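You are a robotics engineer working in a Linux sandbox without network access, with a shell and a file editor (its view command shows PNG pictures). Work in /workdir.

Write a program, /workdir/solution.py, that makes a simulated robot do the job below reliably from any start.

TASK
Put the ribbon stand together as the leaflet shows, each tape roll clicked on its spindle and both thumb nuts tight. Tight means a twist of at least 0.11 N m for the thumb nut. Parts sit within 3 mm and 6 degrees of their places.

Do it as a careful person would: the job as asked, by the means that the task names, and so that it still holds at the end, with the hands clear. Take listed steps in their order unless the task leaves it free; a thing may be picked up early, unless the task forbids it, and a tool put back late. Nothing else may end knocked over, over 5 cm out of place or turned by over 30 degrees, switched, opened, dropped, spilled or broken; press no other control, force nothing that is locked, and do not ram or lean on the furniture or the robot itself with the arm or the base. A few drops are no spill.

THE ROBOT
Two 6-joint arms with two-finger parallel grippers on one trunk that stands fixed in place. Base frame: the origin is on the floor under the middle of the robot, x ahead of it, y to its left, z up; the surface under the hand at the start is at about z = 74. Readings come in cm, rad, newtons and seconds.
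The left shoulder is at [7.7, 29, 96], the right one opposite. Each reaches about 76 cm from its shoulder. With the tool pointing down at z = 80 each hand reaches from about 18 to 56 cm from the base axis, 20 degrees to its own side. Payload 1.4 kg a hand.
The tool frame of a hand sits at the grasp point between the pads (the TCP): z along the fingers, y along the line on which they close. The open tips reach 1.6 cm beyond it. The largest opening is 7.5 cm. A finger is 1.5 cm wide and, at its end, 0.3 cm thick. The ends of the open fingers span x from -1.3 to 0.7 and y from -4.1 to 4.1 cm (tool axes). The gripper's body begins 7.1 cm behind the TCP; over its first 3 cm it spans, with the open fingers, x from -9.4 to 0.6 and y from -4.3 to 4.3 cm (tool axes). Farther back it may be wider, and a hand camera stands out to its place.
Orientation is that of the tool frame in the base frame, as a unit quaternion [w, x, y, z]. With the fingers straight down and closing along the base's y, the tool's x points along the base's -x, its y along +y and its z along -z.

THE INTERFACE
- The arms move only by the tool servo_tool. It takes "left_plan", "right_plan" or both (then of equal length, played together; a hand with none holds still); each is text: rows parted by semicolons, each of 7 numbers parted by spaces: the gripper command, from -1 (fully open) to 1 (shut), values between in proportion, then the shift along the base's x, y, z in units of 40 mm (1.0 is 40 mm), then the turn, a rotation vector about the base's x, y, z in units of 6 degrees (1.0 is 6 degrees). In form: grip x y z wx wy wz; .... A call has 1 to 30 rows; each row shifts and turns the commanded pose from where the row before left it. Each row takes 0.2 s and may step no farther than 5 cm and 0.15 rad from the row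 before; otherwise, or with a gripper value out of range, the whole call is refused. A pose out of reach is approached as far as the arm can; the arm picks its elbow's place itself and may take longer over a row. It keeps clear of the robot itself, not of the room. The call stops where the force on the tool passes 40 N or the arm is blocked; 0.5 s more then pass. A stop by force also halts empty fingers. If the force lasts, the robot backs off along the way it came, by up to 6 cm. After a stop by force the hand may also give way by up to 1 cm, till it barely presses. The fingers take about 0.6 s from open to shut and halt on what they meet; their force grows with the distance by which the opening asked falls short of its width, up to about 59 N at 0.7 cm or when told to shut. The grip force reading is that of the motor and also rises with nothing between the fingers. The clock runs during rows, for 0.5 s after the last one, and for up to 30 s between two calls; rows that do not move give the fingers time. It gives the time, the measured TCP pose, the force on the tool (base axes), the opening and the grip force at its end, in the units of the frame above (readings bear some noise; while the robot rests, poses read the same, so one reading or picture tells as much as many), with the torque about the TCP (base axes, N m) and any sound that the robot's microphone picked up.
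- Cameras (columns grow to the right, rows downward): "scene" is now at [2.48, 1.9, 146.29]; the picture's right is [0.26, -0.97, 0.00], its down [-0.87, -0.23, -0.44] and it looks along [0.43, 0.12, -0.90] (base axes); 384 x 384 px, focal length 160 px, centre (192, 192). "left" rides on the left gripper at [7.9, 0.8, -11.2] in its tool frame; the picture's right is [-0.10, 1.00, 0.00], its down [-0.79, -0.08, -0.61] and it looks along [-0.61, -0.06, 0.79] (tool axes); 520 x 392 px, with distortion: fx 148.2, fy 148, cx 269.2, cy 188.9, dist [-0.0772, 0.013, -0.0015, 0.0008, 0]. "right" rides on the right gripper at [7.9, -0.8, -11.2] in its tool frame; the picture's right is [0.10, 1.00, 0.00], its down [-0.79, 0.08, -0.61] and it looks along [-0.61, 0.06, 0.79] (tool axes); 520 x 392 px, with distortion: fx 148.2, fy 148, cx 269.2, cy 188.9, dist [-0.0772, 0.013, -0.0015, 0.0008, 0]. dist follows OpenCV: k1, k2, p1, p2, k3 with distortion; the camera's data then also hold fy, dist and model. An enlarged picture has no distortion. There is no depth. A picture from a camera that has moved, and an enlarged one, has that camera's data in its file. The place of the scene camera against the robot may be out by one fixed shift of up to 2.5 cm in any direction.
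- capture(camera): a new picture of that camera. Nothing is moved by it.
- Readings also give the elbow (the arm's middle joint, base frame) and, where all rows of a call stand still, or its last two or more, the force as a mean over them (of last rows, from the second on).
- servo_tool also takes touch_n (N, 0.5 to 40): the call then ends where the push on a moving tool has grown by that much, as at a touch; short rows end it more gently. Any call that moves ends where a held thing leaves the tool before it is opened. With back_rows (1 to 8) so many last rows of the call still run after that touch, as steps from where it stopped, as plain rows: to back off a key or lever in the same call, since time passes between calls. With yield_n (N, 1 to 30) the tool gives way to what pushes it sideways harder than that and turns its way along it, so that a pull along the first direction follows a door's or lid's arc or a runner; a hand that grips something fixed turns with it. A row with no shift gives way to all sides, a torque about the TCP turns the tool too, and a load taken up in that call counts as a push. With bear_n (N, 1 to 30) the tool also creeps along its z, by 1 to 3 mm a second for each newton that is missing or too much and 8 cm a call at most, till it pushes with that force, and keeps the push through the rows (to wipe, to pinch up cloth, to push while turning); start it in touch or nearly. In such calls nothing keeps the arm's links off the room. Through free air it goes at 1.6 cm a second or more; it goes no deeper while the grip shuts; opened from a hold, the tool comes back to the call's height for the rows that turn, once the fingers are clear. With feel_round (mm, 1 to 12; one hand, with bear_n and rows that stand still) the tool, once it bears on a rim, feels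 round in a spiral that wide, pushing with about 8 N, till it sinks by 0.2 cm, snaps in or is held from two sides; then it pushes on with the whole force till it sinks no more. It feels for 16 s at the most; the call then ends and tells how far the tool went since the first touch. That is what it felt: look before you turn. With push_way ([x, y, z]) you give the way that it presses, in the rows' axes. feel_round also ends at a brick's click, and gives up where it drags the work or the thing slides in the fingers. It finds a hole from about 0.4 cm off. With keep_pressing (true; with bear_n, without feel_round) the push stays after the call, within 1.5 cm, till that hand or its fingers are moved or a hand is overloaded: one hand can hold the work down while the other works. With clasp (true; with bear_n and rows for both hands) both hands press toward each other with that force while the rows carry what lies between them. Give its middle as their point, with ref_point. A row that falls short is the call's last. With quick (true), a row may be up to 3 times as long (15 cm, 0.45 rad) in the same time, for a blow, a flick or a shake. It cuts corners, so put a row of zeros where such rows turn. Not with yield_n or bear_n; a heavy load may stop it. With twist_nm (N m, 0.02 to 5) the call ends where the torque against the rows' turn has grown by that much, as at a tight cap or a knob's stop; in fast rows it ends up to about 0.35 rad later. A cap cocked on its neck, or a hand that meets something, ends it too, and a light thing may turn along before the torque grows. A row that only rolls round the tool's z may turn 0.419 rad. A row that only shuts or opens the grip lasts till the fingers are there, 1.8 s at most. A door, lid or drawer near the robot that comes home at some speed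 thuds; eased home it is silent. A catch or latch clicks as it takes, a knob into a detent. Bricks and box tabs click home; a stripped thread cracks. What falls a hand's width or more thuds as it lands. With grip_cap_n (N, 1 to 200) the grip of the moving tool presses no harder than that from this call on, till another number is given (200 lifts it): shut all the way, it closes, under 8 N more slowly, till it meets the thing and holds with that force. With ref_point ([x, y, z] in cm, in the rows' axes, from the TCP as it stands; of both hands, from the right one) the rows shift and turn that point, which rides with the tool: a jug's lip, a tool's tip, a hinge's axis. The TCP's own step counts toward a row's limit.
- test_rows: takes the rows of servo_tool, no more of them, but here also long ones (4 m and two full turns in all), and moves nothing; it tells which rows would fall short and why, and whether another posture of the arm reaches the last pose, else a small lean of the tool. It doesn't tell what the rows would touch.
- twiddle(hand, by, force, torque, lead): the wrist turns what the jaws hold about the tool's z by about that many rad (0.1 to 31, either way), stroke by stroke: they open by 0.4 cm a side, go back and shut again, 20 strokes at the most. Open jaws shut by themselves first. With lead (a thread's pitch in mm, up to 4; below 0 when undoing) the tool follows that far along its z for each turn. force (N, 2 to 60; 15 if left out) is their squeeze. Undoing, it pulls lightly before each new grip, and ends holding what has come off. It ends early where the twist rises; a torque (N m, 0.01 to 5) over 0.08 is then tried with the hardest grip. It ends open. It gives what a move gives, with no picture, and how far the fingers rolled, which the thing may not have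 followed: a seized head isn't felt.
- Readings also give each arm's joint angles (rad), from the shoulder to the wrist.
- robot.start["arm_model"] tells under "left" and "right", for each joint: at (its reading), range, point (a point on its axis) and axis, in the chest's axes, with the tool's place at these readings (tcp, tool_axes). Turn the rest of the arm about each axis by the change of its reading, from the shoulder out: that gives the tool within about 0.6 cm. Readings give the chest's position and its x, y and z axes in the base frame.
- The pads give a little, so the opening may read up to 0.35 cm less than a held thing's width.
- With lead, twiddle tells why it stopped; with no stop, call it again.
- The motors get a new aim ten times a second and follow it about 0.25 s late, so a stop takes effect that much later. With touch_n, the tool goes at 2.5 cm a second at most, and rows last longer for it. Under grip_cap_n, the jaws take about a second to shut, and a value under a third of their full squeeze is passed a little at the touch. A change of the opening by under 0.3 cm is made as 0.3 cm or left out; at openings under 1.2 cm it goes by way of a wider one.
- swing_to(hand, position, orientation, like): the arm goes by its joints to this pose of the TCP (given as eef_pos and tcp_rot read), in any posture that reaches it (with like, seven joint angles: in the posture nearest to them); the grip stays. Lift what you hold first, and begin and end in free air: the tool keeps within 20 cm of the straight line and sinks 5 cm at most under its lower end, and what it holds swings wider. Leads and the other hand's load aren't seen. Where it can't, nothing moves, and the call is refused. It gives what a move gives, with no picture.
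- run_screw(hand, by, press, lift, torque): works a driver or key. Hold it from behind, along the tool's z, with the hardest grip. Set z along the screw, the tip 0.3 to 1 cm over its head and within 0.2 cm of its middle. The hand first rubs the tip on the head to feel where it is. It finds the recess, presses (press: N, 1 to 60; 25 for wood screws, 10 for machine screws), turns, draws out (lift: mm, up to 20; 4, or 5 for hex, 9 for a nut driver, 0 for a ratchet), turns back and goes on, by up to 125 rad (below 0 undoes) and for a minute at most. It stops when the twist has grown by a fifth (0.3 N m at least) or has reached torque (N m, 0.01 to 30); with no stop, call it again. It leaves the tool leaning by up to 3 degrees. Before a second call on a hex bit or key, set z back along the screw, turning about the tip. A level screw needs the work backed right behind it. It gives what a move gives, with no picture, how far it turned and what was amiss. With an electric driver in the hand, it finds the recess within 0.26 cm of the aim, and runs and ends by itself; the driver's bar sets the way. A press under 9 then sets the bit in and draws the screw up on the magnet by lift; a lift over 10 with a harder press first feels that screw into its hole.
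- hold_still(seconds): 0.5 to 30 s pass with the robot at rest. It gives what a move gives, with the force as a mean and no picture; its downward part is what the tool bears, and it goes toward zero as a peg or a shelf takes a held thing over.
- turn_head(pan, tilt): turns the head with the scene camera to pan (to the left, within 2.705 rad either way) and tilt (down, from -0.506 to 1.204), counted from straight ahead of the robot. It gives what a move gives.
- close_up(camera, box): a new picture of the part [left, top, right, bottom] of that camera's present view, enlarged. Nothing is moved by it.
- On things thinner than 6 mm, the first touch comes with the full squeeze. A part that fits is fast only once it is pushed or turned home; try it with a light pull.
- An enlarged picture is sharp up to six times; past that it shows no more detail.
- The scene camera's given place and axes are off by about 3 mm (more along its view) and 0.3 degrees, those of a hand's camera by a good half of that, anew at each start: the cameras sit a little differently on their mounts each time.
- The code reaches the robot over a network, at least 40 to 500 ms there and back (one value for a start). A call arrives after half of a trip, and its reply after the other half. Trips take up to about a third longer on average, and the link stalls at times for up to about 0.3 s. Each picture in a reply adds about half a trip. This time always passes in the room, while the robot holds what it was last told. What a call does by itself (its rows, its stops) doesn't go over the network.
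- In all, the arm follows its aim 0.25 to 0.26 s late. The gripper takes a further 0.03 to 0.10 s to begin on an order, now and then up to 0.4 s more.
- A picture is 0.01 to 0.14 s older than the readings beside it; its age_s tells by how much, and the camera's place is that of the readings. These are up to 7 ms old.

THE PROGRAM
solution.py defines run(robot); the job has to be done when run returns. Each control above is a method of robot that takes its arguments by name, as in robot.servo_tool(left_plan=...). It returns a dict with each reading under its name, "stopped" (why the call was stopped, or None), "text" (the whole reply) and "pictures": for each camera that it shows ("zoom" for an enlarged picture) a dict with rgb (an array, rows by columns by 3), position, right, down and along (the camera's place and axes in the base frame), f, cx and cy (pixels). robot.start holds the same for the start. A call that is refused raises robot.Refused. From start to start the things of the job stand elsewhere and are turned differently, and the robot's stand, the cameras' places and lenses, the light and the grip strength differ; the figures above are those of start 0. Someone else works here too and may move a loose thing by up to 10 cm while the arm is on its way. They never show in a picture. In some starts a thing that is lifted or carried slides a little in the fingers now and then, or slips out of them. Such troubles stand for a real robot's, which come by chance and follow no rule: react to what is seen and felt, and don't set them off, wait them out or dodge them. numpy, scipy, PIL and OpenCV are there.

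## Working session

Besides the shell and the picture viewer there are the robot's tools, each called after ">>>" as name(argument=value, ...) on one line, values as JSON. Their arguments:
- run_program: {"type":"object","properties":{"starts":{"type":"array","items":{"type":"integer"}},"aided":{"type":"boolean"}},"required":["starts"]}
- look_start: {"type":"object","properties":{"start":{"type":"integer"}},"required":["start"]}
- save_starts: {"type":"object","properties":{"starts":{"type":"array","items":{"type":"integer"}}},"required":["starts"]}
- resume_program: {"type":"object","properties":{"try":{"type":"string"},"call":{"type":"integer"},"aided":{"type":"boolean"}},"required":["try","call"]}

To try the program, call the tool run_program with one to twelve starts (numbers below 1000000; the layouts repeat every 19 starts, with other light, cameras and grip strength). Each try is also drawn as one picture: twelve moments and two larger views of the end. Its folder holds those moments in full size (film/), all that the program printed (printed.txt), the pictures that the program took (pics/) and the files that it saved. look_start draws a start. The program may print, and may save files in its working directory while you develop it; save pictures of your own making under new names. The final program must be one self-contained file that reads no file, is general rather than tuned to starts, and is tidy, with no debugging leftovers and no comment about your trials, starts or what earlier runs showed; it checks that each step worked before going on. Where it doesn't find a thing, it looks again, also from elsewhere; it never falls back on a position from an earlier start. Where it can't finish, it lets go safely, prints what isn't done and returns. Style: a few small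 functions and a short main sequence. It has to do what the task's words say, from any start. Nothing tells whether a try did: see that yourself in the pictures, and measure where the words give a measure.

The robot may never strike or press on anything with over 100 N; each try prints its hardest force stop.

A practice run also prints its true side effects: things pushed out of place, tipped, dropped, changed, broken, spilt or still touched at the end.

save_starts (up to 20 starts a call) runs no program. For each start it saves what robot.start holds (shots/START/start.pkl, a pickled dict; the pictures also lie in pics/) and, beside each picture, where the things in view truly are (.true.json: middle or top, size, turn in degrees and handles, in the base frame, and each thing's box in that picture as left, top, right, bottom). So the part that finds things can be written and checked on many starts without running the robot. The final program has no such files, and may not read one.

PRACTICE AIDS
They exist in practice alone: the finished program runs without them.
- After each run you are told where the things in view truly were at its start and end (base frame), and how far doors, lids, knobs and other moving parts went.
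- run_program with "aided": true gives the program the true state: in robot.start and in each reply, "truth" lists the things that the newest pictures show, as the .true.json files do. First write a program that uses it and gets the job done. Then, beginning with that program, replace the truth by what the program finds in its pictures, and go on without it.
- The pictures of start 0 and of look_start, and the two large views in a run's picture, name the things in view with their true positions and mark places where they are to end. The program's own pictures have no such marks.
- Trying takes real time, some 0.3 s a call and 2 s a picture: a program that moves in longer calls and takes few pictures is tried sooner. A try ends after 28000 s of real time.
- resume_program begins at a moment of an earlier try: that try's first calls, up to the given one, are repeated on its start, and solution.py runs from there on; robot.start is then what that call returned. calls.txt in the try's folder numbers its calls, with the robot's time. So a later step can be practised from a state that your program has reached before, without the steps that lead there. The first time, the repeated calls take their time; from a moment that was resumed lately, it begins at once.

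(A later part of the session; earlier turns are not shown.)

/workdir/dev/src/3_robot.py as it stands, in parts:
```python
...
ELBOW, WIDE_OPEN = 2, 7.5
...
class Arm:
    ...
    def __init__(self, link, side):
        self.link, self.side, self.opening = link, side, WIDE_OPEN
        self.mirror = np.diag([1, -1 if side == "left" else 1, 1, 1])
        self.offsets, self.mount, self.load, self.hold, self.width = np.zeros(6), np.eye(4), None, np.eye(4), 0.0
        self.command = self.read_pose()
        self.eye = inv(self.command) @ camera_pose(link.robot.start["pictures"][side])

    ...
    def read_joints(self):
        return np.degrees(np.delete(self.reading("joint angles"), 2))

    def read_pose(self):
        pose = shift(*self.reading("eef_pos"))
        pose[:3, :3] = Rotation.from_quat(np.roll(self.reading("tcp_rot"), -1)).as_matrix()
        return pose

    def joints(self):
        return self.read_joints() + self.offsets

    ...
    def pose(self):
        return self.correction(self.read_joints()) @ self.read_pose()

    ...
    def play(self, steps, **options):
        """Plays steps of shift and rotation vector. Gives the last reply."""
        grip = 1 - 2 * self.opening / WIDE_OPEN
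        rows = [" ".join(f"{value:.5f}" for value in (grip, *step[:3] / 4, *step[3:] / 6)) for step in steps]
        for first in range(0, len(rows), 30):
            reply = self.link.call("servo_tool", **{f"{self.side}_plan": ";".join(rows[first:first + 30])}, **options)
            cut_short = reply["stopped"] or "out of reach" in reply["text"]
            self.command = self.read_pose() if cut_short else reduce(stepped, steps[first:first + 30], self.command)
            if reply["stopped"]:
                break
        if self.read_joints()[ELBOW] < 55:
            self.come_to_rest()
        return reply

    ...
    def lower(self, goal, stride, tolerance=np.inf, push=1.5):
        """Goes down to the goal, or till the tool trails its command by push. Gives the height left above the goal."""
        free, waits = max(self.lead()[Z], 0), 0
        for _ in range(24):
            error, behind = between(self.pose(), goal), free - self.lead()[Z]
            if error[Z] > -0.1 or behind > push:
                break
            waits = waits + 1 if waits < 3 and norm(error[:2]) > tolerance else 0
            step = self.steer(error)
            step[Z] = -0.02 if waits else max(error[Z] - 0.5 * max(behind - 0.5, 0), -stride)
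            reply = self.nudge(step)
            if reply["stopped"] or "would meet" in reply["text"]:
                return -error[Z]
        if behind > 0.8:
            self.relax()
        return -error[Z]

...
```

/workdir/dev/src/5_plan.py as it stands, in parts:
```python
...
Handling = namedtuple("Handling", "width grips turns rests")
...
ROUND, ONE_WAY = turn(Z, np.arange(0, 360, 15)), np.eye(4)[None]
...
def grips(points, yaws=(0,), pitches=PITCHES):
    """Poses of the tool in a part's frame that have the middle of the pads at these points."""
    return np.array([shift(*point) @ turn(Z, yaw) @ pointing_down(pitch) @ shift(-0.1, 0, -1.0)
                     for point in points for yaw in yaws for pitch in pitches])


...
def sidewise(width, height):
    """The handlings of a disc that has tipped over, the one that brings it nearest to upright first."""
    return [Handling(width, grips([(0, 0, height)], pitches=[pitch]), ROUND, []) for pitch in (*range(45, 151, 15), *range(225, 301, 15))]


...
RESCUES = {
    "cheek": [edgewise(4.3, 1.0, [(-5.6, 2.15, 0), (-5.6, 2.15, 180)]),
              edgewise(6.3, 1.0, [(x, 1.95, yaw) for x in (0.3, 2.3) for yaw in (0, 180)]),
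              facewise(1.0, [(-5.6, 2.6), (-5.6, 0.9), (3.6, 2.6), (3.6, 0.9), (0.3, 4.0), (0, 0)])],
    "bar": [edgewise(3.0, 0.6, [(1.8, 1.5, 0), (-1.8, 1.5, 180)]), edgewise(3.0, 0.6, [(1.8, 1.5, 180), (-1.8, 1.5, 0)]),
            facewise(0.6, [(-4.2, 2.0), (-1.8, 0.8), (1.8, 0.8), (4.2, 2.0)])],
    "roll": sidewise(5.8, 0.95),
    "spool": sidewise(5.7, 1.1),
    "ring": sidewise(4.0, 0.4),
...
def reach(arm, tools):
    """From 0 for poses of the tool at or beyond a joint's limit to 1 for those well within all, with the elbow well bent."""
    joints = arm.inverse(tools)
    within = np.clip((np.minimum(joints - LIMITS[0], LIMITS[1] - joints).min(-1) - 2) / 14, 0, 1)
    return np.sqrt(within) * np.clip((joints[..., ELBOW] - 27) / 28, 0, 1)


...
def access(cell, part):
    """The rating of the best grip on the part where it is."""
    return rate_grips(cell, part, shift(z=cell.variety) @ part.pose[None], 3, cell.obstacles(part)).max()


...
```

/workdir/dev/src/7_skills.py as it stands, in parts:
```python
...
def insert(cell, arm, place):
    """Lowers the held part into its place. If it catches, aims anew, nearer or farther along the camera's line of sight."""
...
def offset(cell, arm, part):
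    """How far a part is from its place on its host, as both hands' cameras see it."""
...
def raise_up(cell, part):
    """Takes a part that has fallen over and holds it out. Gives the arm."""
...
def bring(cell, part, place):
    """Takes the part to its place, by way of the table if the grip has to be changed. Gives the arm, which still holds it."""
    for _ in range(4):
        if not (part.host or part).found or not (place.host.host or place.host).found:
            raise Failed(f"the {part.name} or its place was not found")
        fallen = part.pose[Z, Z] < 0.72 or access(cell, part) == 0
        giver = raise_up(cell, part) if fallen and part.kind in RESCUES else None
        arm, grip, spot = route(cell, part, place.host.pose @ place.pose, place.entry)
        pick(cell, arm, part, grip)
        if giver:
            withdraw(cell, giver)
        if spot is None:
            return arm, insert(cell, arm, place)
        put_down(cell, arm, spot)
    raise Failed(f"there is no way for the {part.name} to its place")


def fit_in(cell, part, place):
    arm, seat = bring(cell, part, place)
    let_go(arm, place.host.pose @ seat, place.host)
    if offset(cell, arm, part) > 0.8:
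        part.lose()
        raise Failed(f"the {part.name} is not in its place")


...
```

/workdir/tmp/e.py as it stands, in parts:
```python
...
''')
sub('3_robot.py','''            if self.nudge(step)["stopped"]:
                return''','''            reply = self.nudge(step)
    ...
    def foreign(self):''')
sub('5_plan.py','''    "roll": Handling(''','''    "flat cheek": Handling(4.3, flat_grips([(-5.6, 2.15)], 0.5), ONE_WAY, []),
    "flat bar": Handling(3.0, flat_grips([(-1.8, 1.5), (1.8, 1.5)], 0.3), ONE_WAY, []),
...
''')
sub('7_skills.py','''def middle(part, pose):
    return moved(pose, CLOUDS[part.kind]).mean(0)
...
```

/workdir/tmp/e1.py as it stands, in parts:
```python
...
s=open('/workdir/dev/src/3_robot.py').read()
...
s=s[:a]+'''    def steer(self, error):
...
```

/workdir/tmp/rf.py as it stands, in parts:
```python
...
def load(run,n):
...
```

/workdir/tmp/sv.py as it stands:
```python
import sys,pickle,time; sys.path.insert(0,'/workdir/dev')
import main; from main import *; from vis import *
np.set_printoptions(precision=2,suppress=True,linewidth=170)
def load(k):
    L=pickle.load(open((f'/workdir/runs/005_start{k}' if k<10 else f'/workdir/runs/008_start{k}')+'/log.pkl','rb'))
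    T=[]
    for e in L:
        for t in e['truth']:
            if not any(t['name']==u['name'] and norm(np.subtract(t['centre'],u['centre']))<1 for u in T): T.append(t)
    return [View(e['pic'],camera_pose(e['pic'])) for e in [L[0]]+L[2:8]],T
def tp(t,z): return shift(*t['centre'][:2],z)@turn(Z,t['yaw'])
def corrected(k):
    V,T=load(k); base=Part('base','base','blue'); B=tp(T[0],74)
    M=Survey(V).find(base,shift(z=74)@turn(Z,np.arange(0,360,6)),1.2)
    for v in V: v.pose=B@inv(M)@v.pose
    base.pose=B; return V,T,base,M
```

```bash
cd /workdir && cat tmp/lg.sh tmp/ev.sh; for s in 503 515 518 524 525 526 527 528; do echo "== $s"; grep -i "offset" runs/050_start$s/out.txt | cut -c1-100 | head -20 | awk '{printf "%s | ", $0}' | cut -c1-1200; echo; done
```

```text
#!/bin/sh
# lg.sh RUN_START from to [width]
awk -v a=$2 -v b=$3 '$1>=a && $1<=b' /workdir/runs/$1/out.txt | sed -E 's/^ *([0-9]+) +[0-9.]+ +/\1 /; s/ +/ /g; s/\[ /[/g; s/ \]/]/g; s/([-[ ])0\./\1./g; s/ lead \[\. \. \. \. \. \.\]//; s/hand out of reach, approached as far as the arm can//' | cut -c1-${4:-170}
#!/bin/sh
# ev.sh RUN : compact event list
for d in /workdir/runs/$1*; do echo "## $(basename $d)"; python3 - $d/out.txt <<'P'
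import sys,re
o=[]
for l in open(sys.argv[1]):
    w=l.split()
    if not w: continue
    if '=====' in l: o.append('['+w[0]+' '+' '.join(w[4:-2]).replace('install ','').replace(' spool','').replace(' roll','')+']')
    elif 'FAILED' in l and 'test drop' not in l: o.append(w[0]+' FAIL:'+' '.join(w[3:]))
    elif 'STOPPED' in l and 'torque grew' not in l: o.append(w[0]+' STOP:'+l.split('):')[-1][:70].strip())
    elif 'HEARD' in l: o.append(' '.join(w[3:]))
    elif 'TEXT' in l: o.append('T:'+l.split('(row')[-1].split(':')[1][:24].replace('the arm would meet','').strip())
    elif 'RECOG' in l or 'DROPPED' in l: o.append(' '.join(w[2:]).replace('[ ','['))
    elif 'test drop' in l: pass
    elif 'SLID' in l: o.append(w[0]+' '+' '.join(w[2:]))
    elif 'CRASH' in l: o.append(w[0]+' CRASH')
    elif 'END' in l: o.append('END '+w[1])
    elif ' wiggle' in l: o.append('w')
    elif ' offset' in l:
        v=[float(x) for x in re.findall(r'inf|[\d.]+',l.split('[')[-1])]
        if v[0]>.3 or v[1]>6: o.append(f'off{v}')
t=' '.join(o); t=re.sub(r'(T:the )+','T:body ',t); t=re.sub(r'(\[\d+ [^\]]*\] (snap |w )?)+(\[\d+ [a-z][^\]]*\])',r'\3',t); print(t.replace('; the commanded pose is now the measured',''))
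P
done
== 503
 164  188.2  offset [3] cheek 1 [0.14 0] |  211  233.9  offset [3] cheek 2 [0.06 0] |  250  266.9  offset [3] cheek 3 [0.04 0] |  305  315.5  offset [3] bar 1 [0.12 0] | 

== 515
 184  231.6  offset [3] cheek 1 [0.05 0] |  227  270.7  offset [3] cheek 2 [0.05 0] |  265  303.8  offset [3] cheek 3 [0.04 0] |  306  346.6  offset [3] bar 1 [0.18 0] |  410  451.7  offset [3] red roll [0.15 0] |  515  551.7  offset [3] green roll [0.13 0] |  561  586.6  offset [3] pink spool [0.08 0] |  609  626.0  offset [3] gold spool [0.11 0] |  668  682.7  offset [3] ring 1 [0.07 0] |  719  731.6  offset [3] ring 2 [0.11 0] |  761  767.8  offset [3] purple spool [0.17 0] |  825  825.6  offset [3] teal spool [0.07 0] |  868  868.2  offset [3] nut 1 [0.05 0] |  907  914.2  offset [3] nut 2 [0.10 0] | 

== 518
 320  470.9  offset [3] cheek 1 [0.04 0] |  372  531.2  offset [3] cheek 2 [0.04 0] |  413  574.9  offset [3] cheek 3 [0.03 0] |  454  618.0  offset [3] bar 1 [0.22 0] |  561  752.8  offset [3] red roll [0.02 0] |  676  901.9  offset [3] green roll [0.11 0] |  743  981.7  offset [3] pink spool [0.05 0] |  809 1056.5  offset [3] gold spool [0.07 0] |  848 1102.8  offset [3] ring 1 [0.05 0] |  889 1147.7  offset [3] ring 2 [0.05 0] |  934 1201.8  offset [3] purple spool [0.07 0] | 1093 1387.3  offset [3] teal spool [0.07 0] | 1140 1442.8  offset [3] nut 1 [0.10 0] | 1180 1498.0  offset [3] nut 2 [0.11 0] | 

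== 524
 133  150.8  offset [3] cheek 1 [0.10 0] |  180  198.5  offset [3] cheek 2 [0.10 0] |  227  244.2  offset [3] cheek 3 [0.08 0] |  267  280.7  offset [3] bar 1 [0.12 0] |  390  431.5  offset [3] red roll [0.02 0] |  501  555.3  offset [3] green roll [0.05 0] |  559  610.8  offset [3] pink spool [0.09 0] |  602  652.4  offset [3] gold spool [0.07 0] |  646  698.6  offset [3] ring 1 [0.07 0] |  688  738.9  offset [3] ring 2 [0.06 0] |  731  783.9  offset [3] purple spool [0.11 0] |  776  829.2  offset [3] teal spool [0.19 0] |  817  879.1  offset [3] nut 1 [0.04 0] |  864  932.9  offset [3] nut 2 [0.06 0] | 

== 525
 153  174.0  offset [3] cheek 1 [0.10 0] |  196  217.0  offset [3] cheek 2 [0.06 0] |  249  270.4  offset [3] cheek 3 [0.08 0] |  296  319.7  offset [3] bar 1 [0.13 0] |  407  447.5  offset [3] red roll [0.05 0] |  719  825.9  offset [3] green roll [0.09 0] |  767  870.9  offset [3] pink spool [0.12 0] |  816  915.7  offset [3] gold spool [0.11 0] |  856  951.6  offset [3] ring 1 [0.04 0] |  899  995.9  offset [3] ring 2 [0.09 0] |  940 1037.3  offset [3] purple spool [0.13 0] |  984 1085.6  offset [3] teal spool [0.06 0] | 1023 1130.8  offset [3] nut 1 [0.04 0] | 1066 1177.2  offset [3] nut 2 [0.11 0] | 

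== 526
 128  163.6  offset [3] cheek 1 [0.11 0] |  166  202.3  offset [3] cheek 2 [0.07 0] |  209  245.5  offset [3] cheek 3 [0.05 0] |  251  293.0  offset [3] bar 1 [0.12 0] |  366  440.9  offset [3] red roll [0.12 0] |  477  575.5  offset [3] green roll [0.10 0] |  525  626.2  offset [3] pink spool [0.07 0] |  575  680.2  offset [3] gold spool [0.07 0] |  619  729.1  offset [3] ring 1 [0.02 0] |  658  768.9  offset [3] ring 2 [0.06 0] |  696  811.9  offset [3] purple spool [0.15 0] |  736  857.3  offset [3] teal spool [0.17 0] |  777  910.2  offset [3] nut 1 [0.04 0] |  819  964.1  offset [3] nut 2 [0.13 0] | 

== 527
 142  198.6  offset [3] cheek 1 [0.11 0] |  193  268.7  offset [3] cheek 2 [0.08 0] |  234  316.2  offset [3] cheek 3 [0.05 0] |  277  370.5  offset [3] bar 1 [0.13 0] |  404  536.4  offset [3] red roll [0.05 0] |  514  688.1  offset [3] green roll [0.08 0] |  575  764.0  offset [3] pink spool [0.09 0] |  619  821.3  offset [3] gold spool [0.26 0] |  661  869.6  offset [3] ring 1 [0.07 0] |  701  918.6  offset [3] ring 2 [0.10 0] |  745  975.5  offset [3] purple spool [0.12 0] |  786 1024.3  offset [3] teal spool [0.10 0] |  834 1080.9  offset [3] nut 1 [0.07 0] |  883 1148.3  offset [3] nut 2 [0.08 0] | 

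== 528
 155  224.8  offset [3] cheek 1 [0.10 0] |  203  285.7  offset [3] cheek 2 [0.06 0] |  243  334.6  offset [3] cheek 3 [0.07 0] |  284  384.7  offset [3] bar 1 [0.17 0] |  425  592.9  offset [3] red roll [0.04 0] |  554  776.2  offset [3] green roll [0.05 0] |  597  834.6  offset [3] pink spool [0.09 0] |  646  897.6  offset [3] gold spool [0.09 0] |  688  953.0  offset [3] ring 1 [0.14 0] |  726 1002.8  offset [3] ring 2 [0.06 0] |  766 1056.2  offset [3] purple spool [0.12 0] |  815 1117.9  offset [3] teal spool [0.07 0] |  866 1191.8  offset [3] nut 1 [0.03 0] |  909 1253.3  offset [3] nut 2 [0.14 0] | 
```

```bash
cd /workdir && sh tmp/lg.sh 050_start503 345 392 150
```

```text
345 fit#71 tray .78 d [-.11 -.13 .15 1.21 -.24 -.31] 
348 lower [3] left .06 err [.08 .04 -.06 -.11 . -.12] F[.6 .3 1.] lead [-. -.1 . .3 -.2 .]
349 fit#72 red roll .92 d [.11 -.05 -.02 -.54 .16 -.02] | true [35.0, -13.6, 77.1] y96 t0 err [.45 .17 .09]
352 lower [3] left .05 err [-.11 -.11 -.05 -.1 .16 .1] F[1.1 .5 .5] lead [.1 -.1 .2 -.2 -. -.3]
353 pick [12] [35.7 -13.46 78.44] yaw 0 tilt 1 F[-1.3 .2 .8] w 5.64
358 HEARD snap
358 pressed [-.06 -.1 -3.1 -.04 -.28 -.17] [-1.2 -.3 22.]
361 route [0] red roll left spot [48.33 11.11] [.61 .72 .2] .7178961271178312
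361 pick left red roll 
362 cross [1] right err [-.4 -.17 -.15 .02 .09 .45] q [-42. 2. 98. 80. 90. -54.]
363 cross [1] left err [-.02 .05 -.41 .25 -.09 .54] q [62. 36. 104. -6. 114. 22.]
365 fit#73 tray .82 d [-.11 .01 .3 -.17 .15 .43] 
368 lower [3] left -.02 err [.06 -.02 .02 -.1 .02 -.01] F[.9 -1.6 .1] lead [.1 .3 -.1 .1 -. -.1]
369 fit#74 red roll .76 d [.24 -.04 -.03 -.44 -.05 -.] | true [35.0, -13.6, 77.0] y95 t0 err [.46 .22 .28]
372 lower [3] left .04 err [.1 .08 -.04 .12 .06 .02] F[-1.5 1.1 2.2] lead [.2 .2 -.1 .1 .2 -.3]
373 pick [12] [34.84 -13.06 78.06] yaw -28 tilt 50 F[-.3 .3 1.7] w 5.66
373 put_down left 
378 cross [4] left err [.09 .02 -.08 .21 -.34 -.2] q [5. 66. 58. 69. 52. 70.]
379 fit#75 red roll .83 d [.05 -.1 .01 .16 .07 -.18] | true [48.4, 11.2, 80.6] y159 t90 err [.23 .68 -.1]
382 lower [3] left .02 err [.05 .03 -.02 -.1 -.21 .] F[-.8 .6 .1] lead [. -. -.1 -.1 -.4 -.1]
385 lower [3] left 1.12 err [. .13 -1.22 -.04 -.29 .03] F[3.7 -.3 -.7] lead [. .1 -.4 -.1 -.8 -.]
387 route [0] red roll left spot None [1. .72 .72] None
387 pick left red roll 
389 cross [2] left err [.04 .04 -.36 .26 .14 .32] q [17. 49. 69. 62. 90. 86.]
390 fit#76 red roll .10 d [.63 -1.32 -.61 -.2 -.12 -2.26] | true [46.7, 6.1, 75.6] y-145 t14 err [2.63 4.57 .69]
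390 fit#77 red roll .12 d [-.14 -3.21 -.1 -.23 .03 -2.12] | true [46.7, 6.1, 75.6] y-145 t14 err [1.86 2.67 1.19]
390 FAILED the red roll is not where it was 
390 recover 
392 take_stock 
```

```bash
cd /workdir && cat dev/build.sh; sh tmp/lg.sh 050_start527 425 440 190; echo; sh tmp/lg.sh 050_start525 407 417 260
```

```text
#!/bin/sh
# build.sh [steps [resume.pkl]] -> dev/main.py, and solution.py with debug hooks
cd /workdir; cat dev/src/*.py > dev/main.py
{ cat dev/main.py dev/debug.py; echo "STEPS=${1:-0}; RESUME='${2:+/workdir/runs/$2}'"; } > solution.py
426 lower [4] left -.04 err [.04 .02 .04 .19 -.08 -.] F[-1.3 .8 -.7] lead [.1 -.1 . -.1 -.1 .3]
427 fit#86 tray .70 d [-.02 -.1 .02 -.2 -.1 -.22] 
428 fit#87 tray .83 d [-.51 .87 -1.41 .69 .97 -.04] 
428 fit#88 green roll .89 d [.04 -.02 -.05 -.06 -.14 .05] | true [33.1, -27.6, 79.5] y166 t0 err [.39 .5 -.19]
428 AIM green roll off [.03 .03 2.55 -.05 .04 .27]
431 lower [3] left .08 err [-.04 -.12 -.08 -.15 .02 .05] F[-.4 .9 1.1] lead [-.1 -.2 .1 -.2 -. .3]
435 HEARD snap
436 STOPPED servo_tool stopped in row 1 (right hand): the force on the tool passed its limit at 45 N (the readings are from after the stop); the commanded pose is now the me
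436 TEXT ['stopped in row 1 (right hand): the force on the tool passed its limit at 45 N (the readings are from after the stop); the commanded pose is now the measured one']
436 lower [5] left .72 err [-.07 . -.77 .57 .73 -.48] F[-1.4 .9 6.1]
436 pressed [. . . . . .] [-1.4 .9 6.1]
438 route [0] green roll left spot [31.35 43.45] [.65 .72 .23] .7178961271178419
438 pick left green roll 
439 cross [1] right err [-.19 -.25 -.02 -.31 -.04 .07] q [-43. 2. 98. 80. 90. -55.]

407 fit#80 base .83 d [-.88 .3 -.5 -.42 .67 .08] | true [36.7, 13.7, 78.3] y-92 t0 err [-.06 -1.21 -.56]
407 fit#81 red roll .87 d [-. .03 .04 -.39 -.26 -.16] | true [38.7, 23.0, 80.2] y-1 t90 err [1.22 -1.63 .02]
407 offset [3] red roll [.05 0]
407 ===== 9 install green roll real 447
407 route [0] green roll left spot None [.2 .93 .07] None
407 pick left green roll 
410 TEXT ["left : row 1 (row 1: the arm would meet the robot's body; short by 2.3 cm and .0 rad)"]
410 cross [3] left err [-.06 .13 -6.55 .39 -.17 -.31] q [51. -1. 139. 50. 143. 101.]
411 fit#82 green roll 1.00 d [-.21 -.03 -.05 .45 .39 .12] | true [26.2, 22.7, 74.9] y35 t0 err [.93 -1.03 .]
412 lower [1] left 10.10 err [-.25 .08 -10.1 .84 .22 -.19] F[-.2 -.7 .4]
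413 fit#83 green roll .99 d [-. -. . .04 .04 .03] | true [26.2, 22.7, 74.9] y35 t0 err [.93 -1.03 .01]
415 lower [2] left 11.49 err [-.07 -.02 -11.48 .63 .05 .25] F[. -1. -.3]
415 FAILED the fingers don't get down to the green roll 
415 recover 
417 take_stock 
```

```bash
cd /workdir && ls runs/050_start503 runs/050_start503/film; sed -n '378,392p' runs/050_start503/calls.txt | cut -c1-260; cat tmp/ov.py | head -30; python3 tmp/ov.py 050_start503 2 1 75 76 78
```

```text
runs/050_start503:
calls.txt
film
film.png
out.txt
ov
pics
printed.txt
solution.py
st

runs/050_start503/film:
00_0s.png
01_33s.png
02_87s.png
03_132s.png
04_176s.png
05_242s.png
06_384s.png
07_494s.png
08_501s.png
09_507s.png
10_514s.png
11_514s.png
378 407.9 s servo_tool
379 407.9 s close_up
380 408.8 s servo_tool
381 409.8 s servo_tool
382 410.5 s servo_tool
383 411.3 s servo_tool
384 412.1 s servo_tool
385 412.8 s servo_tool
386 413.8 s servo_tool
387 415.2 s servo_tool
388 416.7 s servo_tool
389 418.7 s servo_tool
390 418.8 s close_up
391 419.8 s servo_tool
392 421.2 s servo_tool
import sys,cv2,glob; sys.path.insert(0,'/workdir/dev'); from vis import montage
# ov.py RUN cols scale n n-m ...
d=glob.glob(f'/workdir/runs/{sys.argv[1]}*')[0]; ims=[]
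for a in sys.argv[4:]:
    first=a.endswith('a'); a=a.rstrip('a'); lo,_,hi=a.partition('-')
    for n in range(int(lo),int(hi or lo)+1):
        im=cv2.imread(f'{d}/ov/{n:04d}.jpg'); ims+=[im[:,k:k+520] for k in range(0,520 if first else im.shape[1],520)]
montage(ims,int(sys.argv[2]),sc=float(sys.argv[3]))
```

View /workdir/tmp/a.png

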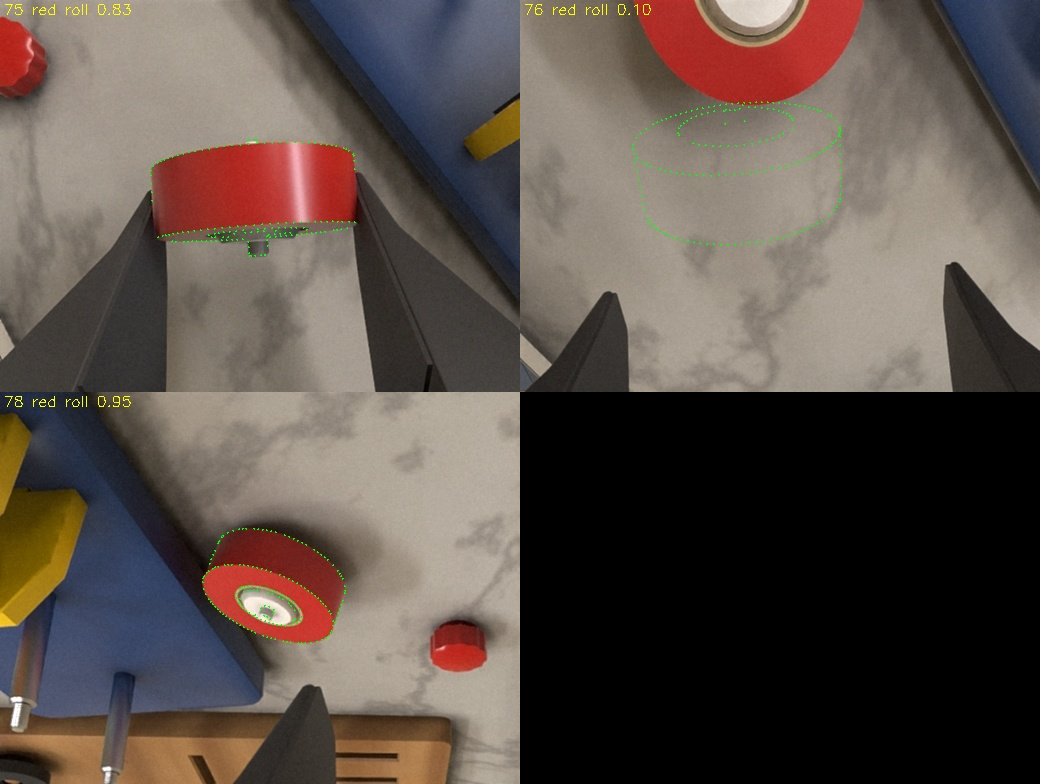

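```bash
cd /workdir && sh tmp/lg.sh 050_start525 407 640 200 | grep -E "route|TEXT|cross .* left|lower|pick \[" | awk '{print}' | grep -v "q \[-\?4[0-9]. [0-9]. 9[0-9]" | cut -c1-150 | head -60; grep -l "robot's body" runs/04[1-9]*/out.txt runs/050*/out.txt runs/039*/out.txt
```

```text
407 route [0] green roll left spot None [.2 .93 .07] None
410 TEXT ["left : row 1 (row 1: the arm would meet the robot's body; short by 2.3 cm and .0 rad)"]
410 cross [3] left err [-.06 .13 -6.55 .39 -.17 -.31] q [51. -1. 139. 50. 143. 101.]
412 lower [1] left 10.10 err [-.25 .08 -10.1 .84 .22 -.19] F[-.2 -.7 .4]
415 lower [2] left 11.49 err [-.07 -.02 -11.48 .63 .05 .25] F[. -1. -.3]
425 route [0] green roll right spot None [.19 .93 .1] None
428 TEXT ["right : row 1 (row 1: the arm would meet the robot's body; short by 2.2 cm and .0 rad)"]
430 lower [1] left 5.44 err [.07 .08 -5.45 .66 -.27 -.24] F[.6 . .5]
432 lower [1] left 6.95 err [.07 .09 -6.95 .7 -.22 -.21] F[.9 .6 .1]
443 route [0] green roll right spot None [.14 .93 .05] None
446 TEXT ["right : row 1 (row 1: the arm would meet the robot's body; short by 1.7 cm and .0 rad)"]
448 lower [1] left 5.42 err [.03 -.38 -5.43 .1 -.39 -.08] F[-1. -.6 .2]
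450 lower [1] left 6.93 err [.02 -.37 -6.93 .1 -.44 -.04] F[.2 . .3]
462 route [0] green roll right spot None [.17 .93 .1] None
465 TEXT ["right : row 1 (row 1: the arm would meet the robot's body; short by 2.0 cm and .0 rad)"]
467 lower [1] left 5.38 err [-.05 .1 -5.4 .26 -.4 -.1] F[.3 -.7 -.6]
469 lower [1] left 6.89 err [-.04 .11 -6.89 .27 -.41 -.08] F[-.1 -.7 1.3]
480 route [0] green roll right spot None [.2 .93 .1] None
483 TEXT ["right : row 1 (row 1: the arm would meet the robot's body; short by 2.3 cm and .0 rad)"]
485 lower [1] left 5.37 err [-.03 -.03 -5.39 .28 -.35 -.14] F[-.4 .7 .1]
487 lower [1] left 6.89 err [-.03 -.03 -6.89 .31 -.32 -.1] F[-.3 .2 1.8]
498 route [0] green roll right spot None [.21 .93 .12] None
501 TEXT ["right : row 1 (row 1: the arm would meet the robot's body; short by 2.6 cm and .0 rad)"]
503 lower [1] left 5.31 err [.02 .06 -5.31 .47 -.3 .03] F[.2 .4 -.3]
505 lower [1] left 6.85 err [.04 .01 -6.85 .42 -.29 .05] F[.4 .2 1.2]
517 route [0] green roll right spot None [.25 .93 .14] None
520 TEXT ["right : row 1 (row 1: the arm would meet the robot's body; short by 1.8 cm and .0 rad)"]
522 lower [1] left 5.40 err [-.2 -.11 -5.43 .33 -.05 .04] F[-.5 -.6 .5]
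524 lower [1] left 6.93 err [-.18 -.12 -6.92 .33 -.07 .06] F[.2 -.5 -.4]
535 route [0] green roll left spot [47.33 3.33] [.35 .93 .25] .5300796860109773
537 cross [2] left err [.01 .03 -.15 -.07 .1 .17] q [25. 4. 141. 39. 81. -110.]
541 lower [3] left -.04 err [-. -.05 .04 .24 .35 -.09] F[-.4 -.9 2.7] lead [.2 -. .1 .1 .4 .4]
544 lower [2] left -.16 err [.28 -.18 .16 -.36 -1.06 .12] F[.5 .9 -.4] lead [.5 -.1 .1 -.1 -.8 .6]
545 pick [10] [27.44 22.02 76.] yaw -134 tilt 11 F[-.7 .8 2.6] w 5.51
550 cross [4] left err [-.24 .18 -.09 -.07 .08 .09] q [32. 59. 57. 54. 94. 24.]
554 lower [3] left -.01 err [.02 -.07 .01 -.01 .12 -.04] F[-7.9 3.4 .4] lead [.2 .1 .1 -.4 .1 -.2]
557 lower [3] left 1.05 err [-.04 -.02 -1.06 .2 -.13 -.02] F[-1.3 -.6 .9] lead [.1 .1 -.3 -.2 .2 -.3]
560 route [0] green roll right spot None [.58 .93 .33] None
569 lower [4] left -.03 err [.12 .05 .03 .17 -.24 -.09] F[.7 .3 .6] lead [.2 .2 .1 .2 .3 .2]
573 lower [3] left -.14 err [-.01 .04 .14 -.07 -.09 -.03] F[-4.5 -4.3 1.4] lead [. .2 -.2 -.3 .2 .1]
574 pick [14] [46.61 3.65 76.02] yaw -22 tilt 30 F[-2.1 -2.4 .6] w 5.68
585 lower [4] left .10 err [-.26 -.1 -.1 -.34 .51 -.07] F[-.1 . .7] lead [-.4 .1 -.1 -.3 .1 -.1]
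597 lower [10] left .53 err [-.12 .04 -.64 .05 .3 .39] F[-1.4 -2.3 .2] lead [-.3 .1 -.4 -.4 .9 .4]
600 lower [3] left 3.20 err [-.71 .06 -3.31 .64 1.97 -.04] F[-.3 1.7 5.] lead [-.4 .1 -.4 .3 1.1 .1]
605 lower [2] left 3.18 err [-.68 .12 -3.26 .25 1.69 -.11] F[-1.4 -.6 2.7] lead [-.4 .1 -.4 -.3 .8 .2]
610 lower [2] left 3.18 err [-.58 .13 -3.29 .45 1.51 -.06] F[.4 -.5 .8] lead [-.4 . -.4 .1 1. .3]
618 lower [3] left .01 err [.01 -.06 -.01 -.13 -.02 .07] F[-.3 -.5 .3] lead [. -.2 -.4 -.5 -.4 .6]
630 lower [10] left .51 err [-.09 .04 -.57 .04 .34 -.01] F[.2 .9 .6] lead [-.3 -.3 -.4 -.7 .8 .4]
633 lower [3] left 3.16 err [-.22 .19 -3.31 .82 1.23 .28] F[1.3 1.4 -1.] lead [-.2 -.1 -.4 -.1 .4 .7]
runs/041_start402/out.txt
runs/041_start411/out.txt
runs/043_start16/out.txt
runs/044_start16/out.txt
runs/045_start16/out.txt
runs/045_start6/out.txt
runs/045_start9/out.txt
runs/046_start500/out.txt
runs/046_start503/out.txt
runs/046_start505/out.txt
runs/046_start507/out.txt
runs/046_start510/out.txt
runs/047_start516/out.txt
runs/050_start525/out.txt
```

```bash
cd /workdir && cp -r dev/src tmp/src_050 && cat dev/sub.py && python3 - <<'E'
import sys; sys.path.insert(0,'dev')
def sub(f,a,b):
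    p='dev/src/'+f; s=open(p).read(); assert s.count(a)==1,(f,a,s.count(a)); open(p,'w').write(s.replace(a,b))
sub('7_skills.py','offset(cell, arm, part) > 0.8','offset(cell, arm, part) > 0.38')
sub('7_skills.py','fallen = part.pose[Z, Z] < 0.72 or access(cell, part) == 0\n        giver = raise_up(cell, part) if fallen and part.kind in RESCUES else None',
 'fallen = part.pose[Z, Z] < 0.72 and part.kind != "reel"\n        giver = raise_up(cell, part) if fallen or access(cell, part) == 0 else None')
sub('5_plan.py','    "spool": sidewise(5.7, 1.1),','    "reel": [Handling(5.8, grips([(0, 0, 0.95)], pitches=(0, 15, -12, 165, 180, 192)), ROUND, [])],\n    "spool": sidewise(5.7, 1.1),')
sub('5_plan.py','''    return np.sqrt(within) * np.clip((joints[..., ELBOW] - 27) / 28, 0, 1)''','''    for posture in arm.barred:
        within *= np.clip(norm(joints - posture, axis=-1) / 50, 0.3, 1) ** 2
    return np.sqrt(within) * np.clip((joints[..., ELBOW] - 27) / 28, 0, 1)''')
sub('3_robot.py','''        self.command = self.read_pose()
        self.eye''','''        self.command, self.barred = self.read_pose(), []
        self.eye''')
sub('3_robot.py','''            if reply["stopped"]:
                break
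        if self.read_joints()''','''            if "robot's body" in reply["text"]:
                self.barred.append(self.joints())
            if reply["stopped"]:
                break
        if self.read_joints()''')
sub('3_robot.py','''if reply["stopped"] or "would meet" in reply["text"]:''','''if reply["stopped"] or reply.get("heard") or "would meet" in reply["text"]:''')
E
cat dev/debug.py | cut -c1-200 | head -120; ls runs/050_start503/st | tr '\n' ' '
```

```text
def sub(p,*prs):
    p='/workdir/dev/src/'+p; s=open(p).read()
    for a,b in zip(prs[::2],prs[1::2]):
        assert s.count(a)>=1,a; s=s.replace(a,b)
    open(p,'w').write(s)


# ================================================================ DEBUG HOOKS (never in the final file)
import os as _os, pickle as _pk, time as _tm, traceback as _tb
np.set_printoptions(precision=2, suppress=True, linewidth=200)
class _D: n=0; link=None; cell=None; f=None; fits=0; depth=0; step=0; skip=0; truth={}; quiet=False
def log(*a):
    t=_D.link.readings['t'] if _D.link else 0
    print(f'{_D.n:4d} {t:6.1f} '+'  '*_D.depth,*a,file=_D.f,flush=True)
_call=Link.call
def _c(self,name,**kw):
    _D.link=self; r=_call(self,name,**kw); _D.n+=1
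    if r.get('stopped'): log('STOPPED',name,r['stopped'][:150])
    if r.get('heard'): log('HEARD',r['heard'])
    if ('short' in r.get('text','') and _D.n>getattr(_D,'tn',-9)+8 and not setattr(_D,'tn',_D.n)) or 'limit' in r.get('text',''): log('TEXT',[l for l in r['text'].split('\n') if ('short' in l or 'limi
    if r.get('truth') and name in('capture','close_up'): _D.truth=r['truth']
    return r
Link.call=_c
def _truth(part,pose):
    key={'reel':'roll'}.get(part.kind,part.kind); c=moved(pose,CLOUDS['roll' if part.kind=='reel' else part.kind]); c=(c.min(0)+c.max(0))/2
    if part.kind in('cheek','base'): c=(pose@{'cheek':[-.9,0,1.95,1],'base':[0,0,4.3,1]}[part.kind])[:3]
    T=[t for t in _D.truth if key in t['name'] and (key!='base' or 'cheek' not in t['name'])]
    if not T: return ''
    t=min(T,key=lambda t:norm(t['centre']-c))
    return f"| true {t['centre']} y{t['yaw']:.0f} t{t['tilt']} err {c-t['centre']}" if norm(t['centre']-c)<6 else ''
_fit=fit
def fit(views,part,pose,spread,others=()):
    m,share=_fit(views,part,pose,spread,others)
    if views[0].pose[2,3]<130 and not _D.quiet:
        _D.fits+=1; ims=[]
        for v in views:
            im=np.uint8(np.clip(v.rgb[...,::-1]*1.25,0,255)).copy(); e=v.visible(part.edges(),m,part.solids(m)+list(others))
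            for u,w in v.pixels(e[:,0],m)-.5: cv2.circle(im,(int(u*4),int(w*4)),2,(0,255,0),-1,cv2.LINE_8,2)
            ims.append(im)
        cv2.putText(ims[0],f'{_D.fits} {part.name} {share:.2f}',(3,14),0,.5,(0,255,255),1); cv2.imwrite(f'ov/{_D.fits:04d}.jpg',np.hstack(ims))
        _pk.dump(dict(views=[(cv2.imencode('.png',np.uint8(v.rgb))[1],v.pose,v.focal,v.centre) for v in views],fingers=[q for p,q in views[0].blinds[1:3]],blinds=[[(p.outline,p.low,p.high,p.frame,q) f
            others=[(p.outline,p.low,p.high,p.frame,q) for p,q in others],arms=[(a.pose(),a.load is part) for a in _D.cell.arms]),open(f'ov/{_D.fits:04d}.pkl','wb'))
        log(f'fit#{_D.fits} {part.name} {share:.2f} d',between(pose,m),_truth(part,m))
    return m,share
def _ps(p): return (p.name,p.kind,p.pose,[_ps(r) for r in p.riders])
def _wrap(name,show=lambda a,r:'',owner=None,enter=True):
    f=getattr(owner,name) if owner else globals()[name]
    def g(*a,**k):
        if enter: log(name,*[getattr(x,'name',getattr(x,'side','')) for x in a])
        _D.depth+=1; n0=_D.n
        try: r=f(*a,**k)
        finally: _D.depth-=1
        s=show(a,r)
        if s: log(name,f'[{_D.n-n0}]',s)
        return r
    setattr(owner,name,g) if owner else globals().__setitem__(name,g)
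def _at(arm):
    P=arm.pose(); return f"{P[:3,3]} yaw {heading(P@turn(Y,180)):.0f} tilt {np.degrees(np.arccos(min(1,-P[2,2]))):.0f} F{arm.reading('force')}"
_wrap('route',lambda a,r:f"{a[1].name} {r[0].side} spot {None if r[2] is None else r[2][:2,3]} {np.array(a[0].note[:3])} {a[0].note[3]}",enter=False)
_wrap('pick',lambda a,r:f"{_at(a[1])} w {a[1].reading('grip_width')}")
for _n in('put_down','insert','carry_base','tighten','recover'): _wrap(_n)
_wrap('take_stock',lambda a,r:' '.join(f"{p.name}{p.pose[:2,3].round(1)}{'' if p.found else '?'}" for p in a[0].on_table())+f" yaw {heading(a[0].base.pose):.1f}")
_wrap('calibrate',lambda a,r:f"{[(x.offsets,between(np.eye(4),x.mount)) for x in a[0].arms]} head {between(np.eye(4),a[0].head_error)} base {a[0].base.pose[:2,3]} {heading(a[0].base.pose):.1f} res {ab
_wrap('base_site',lambda a,r:f"{r[0][:2,3]} {heading(r[0]):.0f} {[p.name for p in r[2]]} cost {a[0].note:.1f}",enter=False)
_wrap('offset',lambda a,r:f"{a[2].name} [{r:.2f} 0]",enter=False)
for _n in('hunt','hold_out','withdraw','set_aside'): _wrap(_n)
_wg=Glimpse.weigh
def _r(self,*a):
    _D.quiet=True
    try: return _wg(self,*a)
    finally: _D.quiet=False
Glimpse.weigh=_r
def recognised(gl,part,best):
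    n=_D.fits+1
    for g in gl[:4]: pose=g.weigh(best[0][1],.4)[1]; fit(g.survey.views[1:],part,pose,np.eye(6)*1e-4,g.solids)
    if not best: return
    pose=max(best,key=lambda e:e[0])[1]
    log('RECOG',part.name,'q',np.round([q for q,_ in best],1),'#%d'%n,part.middle(pose).round(1),'tilt %.0f'%np.degrees(np.arccos(np.clip(pose[2,2],-1,1))))
    _pk.dump(dict(gl=[([(cv2.imencode('.png',np.uint8(v.rgb))[1],v.pose,v.focal,v.centre) for v in g.survey.views],[q for p,q in g.survey.views[0].blinds[1:]]) for g in gl],table=_D.cell.table,part=pa
_R=np.random.default_rng(int(_os.getcwd().split('start')[-1]) if 'start' in _os.getcwd() else 0); _dropped=set(); _DROPS=eval(open('/workdir/dev/DROPS').read()) if _os.path.exists('/workdir/dev/DROPS'
def cross(cell,arm,goal):
    key=arm.load and (arm.load.name,arm.load.kind)
    if _DROPS and key and key not in _dropped and not _dropped.add(key) and _R.uniform()<_DROPS.get(arm.load.kind,0):
        u=_R.choice([0,.3,.6,.8,1,1]); start=arm.pose(); g=stepped(start,u*between(start,goal)); g[2,3]=max(goal[2,3],start[2,3])+_R.uniform(0,3)*(u<1)
        if u: _cross(cell,arm,g)
        arm.grip(7.5); arm.grip(0); log('DROPPED',arm.load.name,u,arm.pose()[:3,3]); raise Failed('test drop')
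    _cross(cell,arm,goal)
_wrap('wiggle',lambda a,r:f"{a[3]} sank {r:.2f} err {between(a[0].pose(),a[1])} lead {a[0].lead().round(1)}",owner=Arm,enter=False)
if _os.path.exists('/workdir/dev/NONUTS'): tighten=lambda cell,nut:None
_wrap('roll_tool',lambda a,r:f"{a[1]:.0f} {_at(a[0])} T{a[0].reading('ft_torque')} w{a[0].reading('grip_width')}" if a[1]>0 else '',enter=False)
_wrap('lower',lambda a,r:f"left {r:.2f} err {between(a[0].pose(),a[1])} F{a[0].reading('force')} lead {a[0].lead().round(1)}",owner=Arm,enter=False)
_wrap('cross',lambda a,r:f"{a[1].side} err {between(a[1].pose(),a[2])} q {a[1].joints().round()} lead {a[1].lead().round(1)}",enter=False)
_mh=measure_hold
def measure_hold(arm,view,slack):
    h=arm.hold; r=_mh(arm,view,slack); d=between(arm.pose()@h,arm.pose()@arm.hold)
    if norm(d[:3])>.5 or norm(d[3:5])>6: log('SLID',arm.load.name,d.round(1))
    return r
def _parts(c): return [c.base,c.tray,*c.rolls,*c.spools,*c.nuts,*c.cheeks,c.bar,*c.rings,*c.spindles]
def _save(c):
    _pk.dump(dict(n=_D.n,step=_D.step,arms=[(a.offsets,a.mount,a.opening,a.command) for a in c.arms],rest=(c.head_error,c.fixed,c.table),
        parts=[(p.kind,p.pose,p.found,p.host and p.host.name) for p in _parts(c)]),open(f'st/{_D.n}.pkl','wb'))
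def _load(c,path):
    s=_pk.load(open(path,'rb')); _D.skip=s['step']; _D.n=s['n']; c.head_error,c.fixed,c.table=s['rest']; N={p.name:p for p in _parts(c)}
    for a,v in zip(c.arms,s['arms']): a.offsets,a.mount,a.opening,a.command=v
    for p,(k,pose,f,h) in zip(_parts(c),s['parts']): p.kind,p.pose,p.found=k,pose,f; p.ride_on(N.get(h))
_persist=persist
class _Stop(BaseException): pass
def persist(cell,step,*a):
    if _D.cell is None:
        _D.cell=cell
        if RESUME:
            _load(cell,RESUME)
            if 'pictures' in cell.link.robot.start: pass
    _D.step+=1
    if _D.step<_D.skip: return True
    if STEPS and _D.step>STEPS: raise _Stop()
    _save(cell); log('=====',_D.step,step.__name__,*[getattr(x,'name','') for x in a],'real %.0f'%(_tm.time()-_D.t0))
    return _persist(cell,step,*a)
_run=run
def run(robot):
    _D.f=open('out.txt','w'); _D.t0=_tm.time(); _os.makedirs('ov',exist_ok=True); _os.makedirs('st',exist_ok=True)
    if RESUME:
        s=_pk.load(open(_os.path.dirname(RESUME)+'/start.pkl','rb')); robot.start['pictures']=s['pictures']; eyes=s['eyes']; init=Arm.__init__
        def _i(self,link,side): init(self,link,side); self.eye=eyes[side]
        Arm.__init__=_i
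0.pkl 128.pkl 164.pkl 211.pkl 250.pkl 305.pkl 31.pkl 39.pkl 506.pkl end.pkl start.pkl 
```

```bash
cd /workdir && python3 - <<'E'
import pickle
s=pickle.load(open('runs/050_start503/st/506.pkl','rb')); print(s['step'],s['n']); s['step']=8; pickle.dump(s,open('runs/050_start503/st/506b.pkl','wb'))
E
tail -3 runs/050_start503/calls.txt; sh dev/build.sh 8 050_start503/st/506b.pkl
```

```text
9 506
513 514.1 s capture
514 514.2 s close_up
515 514.3 s close_up
```

>>> resume_program(try="050_start503", call=506, aided=true)

```text
start 503: the program ran to its end; ended at 537 s after 100 calls; force stops 0; side effects: none; picture: runs/051_start503/film.png
truly, at the start (base frame, cm): ribbon stand base middle [45.5, 6.0, 78.3], turned -90.0 degrees; stand cheek middle [48.3, -12.4, 77.7], turned -90.0 degrees; stand cheek middle [48.3, -16.6, 77.7], turned -90.0 degrees; stand cheek middle [48.3, -20.8, 77.7], turned -90.0 degrees; tear bar middle [39.7, -17.6, 76.5], turned -90.0 degrees; tape spindle middle [34.9, -13.6, 77.0], turned -90.0 degrees; tape spindle middle [34.9, -21.1, 77.0], turned -90.0 degrees; pink ribbon spool middle [60.2, 30.2, 75.1], turned -136.0 degrees; gold ribbon spool middle [25.3, 33.5, 75.1], turned -57.0 degrees; purple ribbon spool middle [34.5, 36.0, 75.1], turned -96.0 degrees; teal ribbon spool middle [50.7, 25.6, 75.1], turned -83.0 degrees; spacer ring middle [28.9, -13.6, 77.0], turned -90.0 degrees; spacer ring middle [28.9, -21.1, 77.0], turned -90.0 degrees; red tape roll middle [31.3, 11.1, 74.9], turned -102.0 degrees; green tape roll middle [25.8, 0.4, 74.9], turned -144.0 degrees; thumb nut middle [55.3, 0.4, 74.9], turned 88.0 degrees
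truly, at the end (base frame, cm): ribbon stand base middle [36.2, 7.5, 78.3], turned -79.0 degrees; stand cheek middle [33.7, 18.4, 78.1], turned -79.0 degrees; stand cheek middle [34.4, 14.9, 78.1], turned -79.0 degrees; stand cheek middle [35.1, 11.3, 78.1], turned -79.0 degrees; tear bar middle [29.9, 13.9, 80.0], turned -79.0 degrees; tape spindle middle [46.7, 6.1, 75.6], turned 30.0 degrees; tape spindle middle [34.9, -21.1, 77.0], turned -90.0 degrees; pink ribbon spool middle [60.2, 30.2, 75.1], turned -136.0 degrees; gold ribbon spool middle [25.3, 33.5, 75.1], turned -57.0 degrees; purple ribbon spool middle [34.5, 36.0, 75.1], turned -96.0 degrees; teal ribbon spool middle [50.8, 25.6, 75.1], turned -83.0 degrees; spacer ring middle [28.9, -13.6, 77.0], turned -90.0 degrees; spacer ring middle [28.9, -21.1, 77.0], turned -90.0 degrees; red tape roll middle [46.7, 6.1, 75.6], turned -145.0 degrees; green tape roll middle [25.8, 0.4, 74.9], turned -144.0 degrees; thumb nut middle [55.3, 0.4, 74.9], turned 88.0 degrees
Setback: no hand can get at the red roll.
Setback: no hand can get at the red roll.
Setback: no hand can get at the red roll.
Setback: no hand can get at the red roll.
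Setback: no hand can get at the red roll.
Setback: no hand can get at the red roll.
Setback: no hand can get at the red roll.
Setback: no hand can get at the red roll.
Setback: no hand can get at the red roll.
Setback: no hand can get at the red roll.
Setback: no hand can get at the red roll.
Setback: no hand can get at the red roll.
Setback: no hand can get at the red roll.
Setback: no hand can get at the red roll.
```

```bash
cd /workdir && cat tmp/t6.py | cut -c1-220; sh tmp/lg.sh 051_start503 0 530 150 | head; cat > tmp/t10.py <<'E'
import sys,pickle,numpy as np
exec(open('/workdir/tmp/t6.py').read().split('for ')[0]) if 0 else None
E
```

```text
"""offline: can the planner get fallen parts to their places?"""
from sv import *; import copy
class FakeRobot:
    def __init__(s,k): s.start=pickle.load(open(f'/workdir/shots/{k%19}/start.pkl','rb'))
def cellfrom(run,n):
    s=pickle.load(open(f'/workdir/runs/{run}/st/{n}.pkl','rb')); c=Cell(FakeRobot(int(run.split('start')[1])))
    P=[c.base,c.tray,*c.rolls,*c.spools,*c.nuts,*c.cheeks,c.bar,*c.rings,*c.spindles]; N={p.name:p for p in P}
    c.head_error,c.fixed,c.table=s['rest']
    for a,v in zip(c.arms,s['arms']): a.offsets,a.mount,a.opening,a.command=v
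    for p,(k,pose,f,h) in zip(P,s['parts']): p.kind,p.pose,p.found=k,pose,f; p.ride_on(N.get(h))
    return c
def plan(cell,part,place):
    out=''
    for _ in range(5):
        giver=None
        if part.kind in RESCUES and (part.pose[Z,Z]<.72 or access(cell,part)==0):
            def pk(cell,giver,part,grip):
                grip=inv(part.pose)@best_turn(cell,giver,part,part.pose,grip,3)@grip
                giver.load,giver.hold,giver.width=part,inv(grip),handling(part).width; part.found=False
                giver.rise=lambda *a:None; giver.glide=lambda q,*a:setattr(giver,'pose',lambda:giver.forward(q))
            main.pick=pk
            def pd(cell,arm,spot): T=np.degrees(np.arccos(spot[Z,Z].clip(-1,1))); ax=np.cross(spot[:3,Z],(0,0,1)); ax/=norm(ax)+1e-9; to=0 if T<50 else 90 if T<140 else 180; arm.load.pose=shift(*spot[:2,3],74)@part.resti
            main.put_down=pd
            try: giver=raise_up(cell,part); out+='H'+giver.side[0]
            except Failed as e:
                if 'handed' not in str(e): raise
                set_aside(cell,[a for a in cell.arms if a.load][0]); out+='S%.0f'%np.degrees(np.arccos(part.pose[Z,Z].clip(-1,1))); continue
        arm,grip,spot=route(cell,part,place.host.pose@place.pose,place.entry)
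        out+=arm.side[0]+'(%.2f)'%cell.note[2]
        if giver: giver.load=None
        if spot is None: return out
        part.pose=spot
    return out+' NOWAY'
main.travel=lambda c,a,g:setattr(a,'pose',lambda:g); main.measure_hold=lambda *a:True; main.look_at=lambda *a:None
import glob,os
def states(run): return sorted(int(os.path.basename(f)[:-4]) for f in glob.glob(f'/workdir/runs/{run}/st/[0-9]*.pkl'))
if __name__=='__main__':
  R=np.random.default_rng(1)
  A={'cheek':[turn(X,90),turn(X,-90)],'bar':[turn(X,90),turn(X,-90),turn(X,180)],'reel':[turn(X,12),turn(X,168),turn(X,90)],'nut':[turn(X,180),turn(X,90)],'spool':[turn(X,90),turn(X,25)],'ring':[turn(X,90),turn(X,25)],'r
  I={'cheek':1,'bar':3,'reel':5,'roll':4,'spool':7,'ring':8,'nut':12}
  for kind in sys.argv[1:]:
    for att in A[kind]:
      o=[]
      for run in('041_start402','041_start403','041_start404','041_start405','041_start408','041_start409'):
        cell=cellfrom(run,states(run)[3+I[kind]]); places=leaflet(cell); part=list(places)[I[kind]]; part.kind=kind; part.lose()
        r=shift(*-part.middle(att)[:2],-moved(att,part.cloud())[:,Z].min())@att
        P=spots(cell,part,[r],200); P=P[norm(P[:,:2,3]-cell.base.pose[:2,3],axis=1)<20]; part.pose=P[0]; part.found=True
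        try: o.append(plan(cell,part,places[part]))
        except Failed as e: o.append('FAIL '+str(e)[:8])
      print(kind,'%.0f'%np.degrees(np.arctan2(att[2,1],att[2,2])),' | '.join(o),flush=True)
506 ===== 8 install red roll real 0
506 FAILED no hand can get at the red roll 
506 recover 
506 take_stock 
513 take_stock [7] base[36.5 7.8] tray[41.5 -17.4] red roll[47.3 6.5] green roll[26.1 .6] pink spool[60.6 31.] gold spool[25.4 33.9] purple spool[34.6
513 FAILED no hand can get at the red roll 
513 recover 
513 take_stock 
520 take_stock [7] base[36.5 7.8] tray[41.5 -17.4] red roll[47.3 6.5] green roll[26.1 .6] pink spool[60.6 31.] gold spool[25.4 33.9] purple spool[34.6
520 FAILED no hand can get at the red roll 
```

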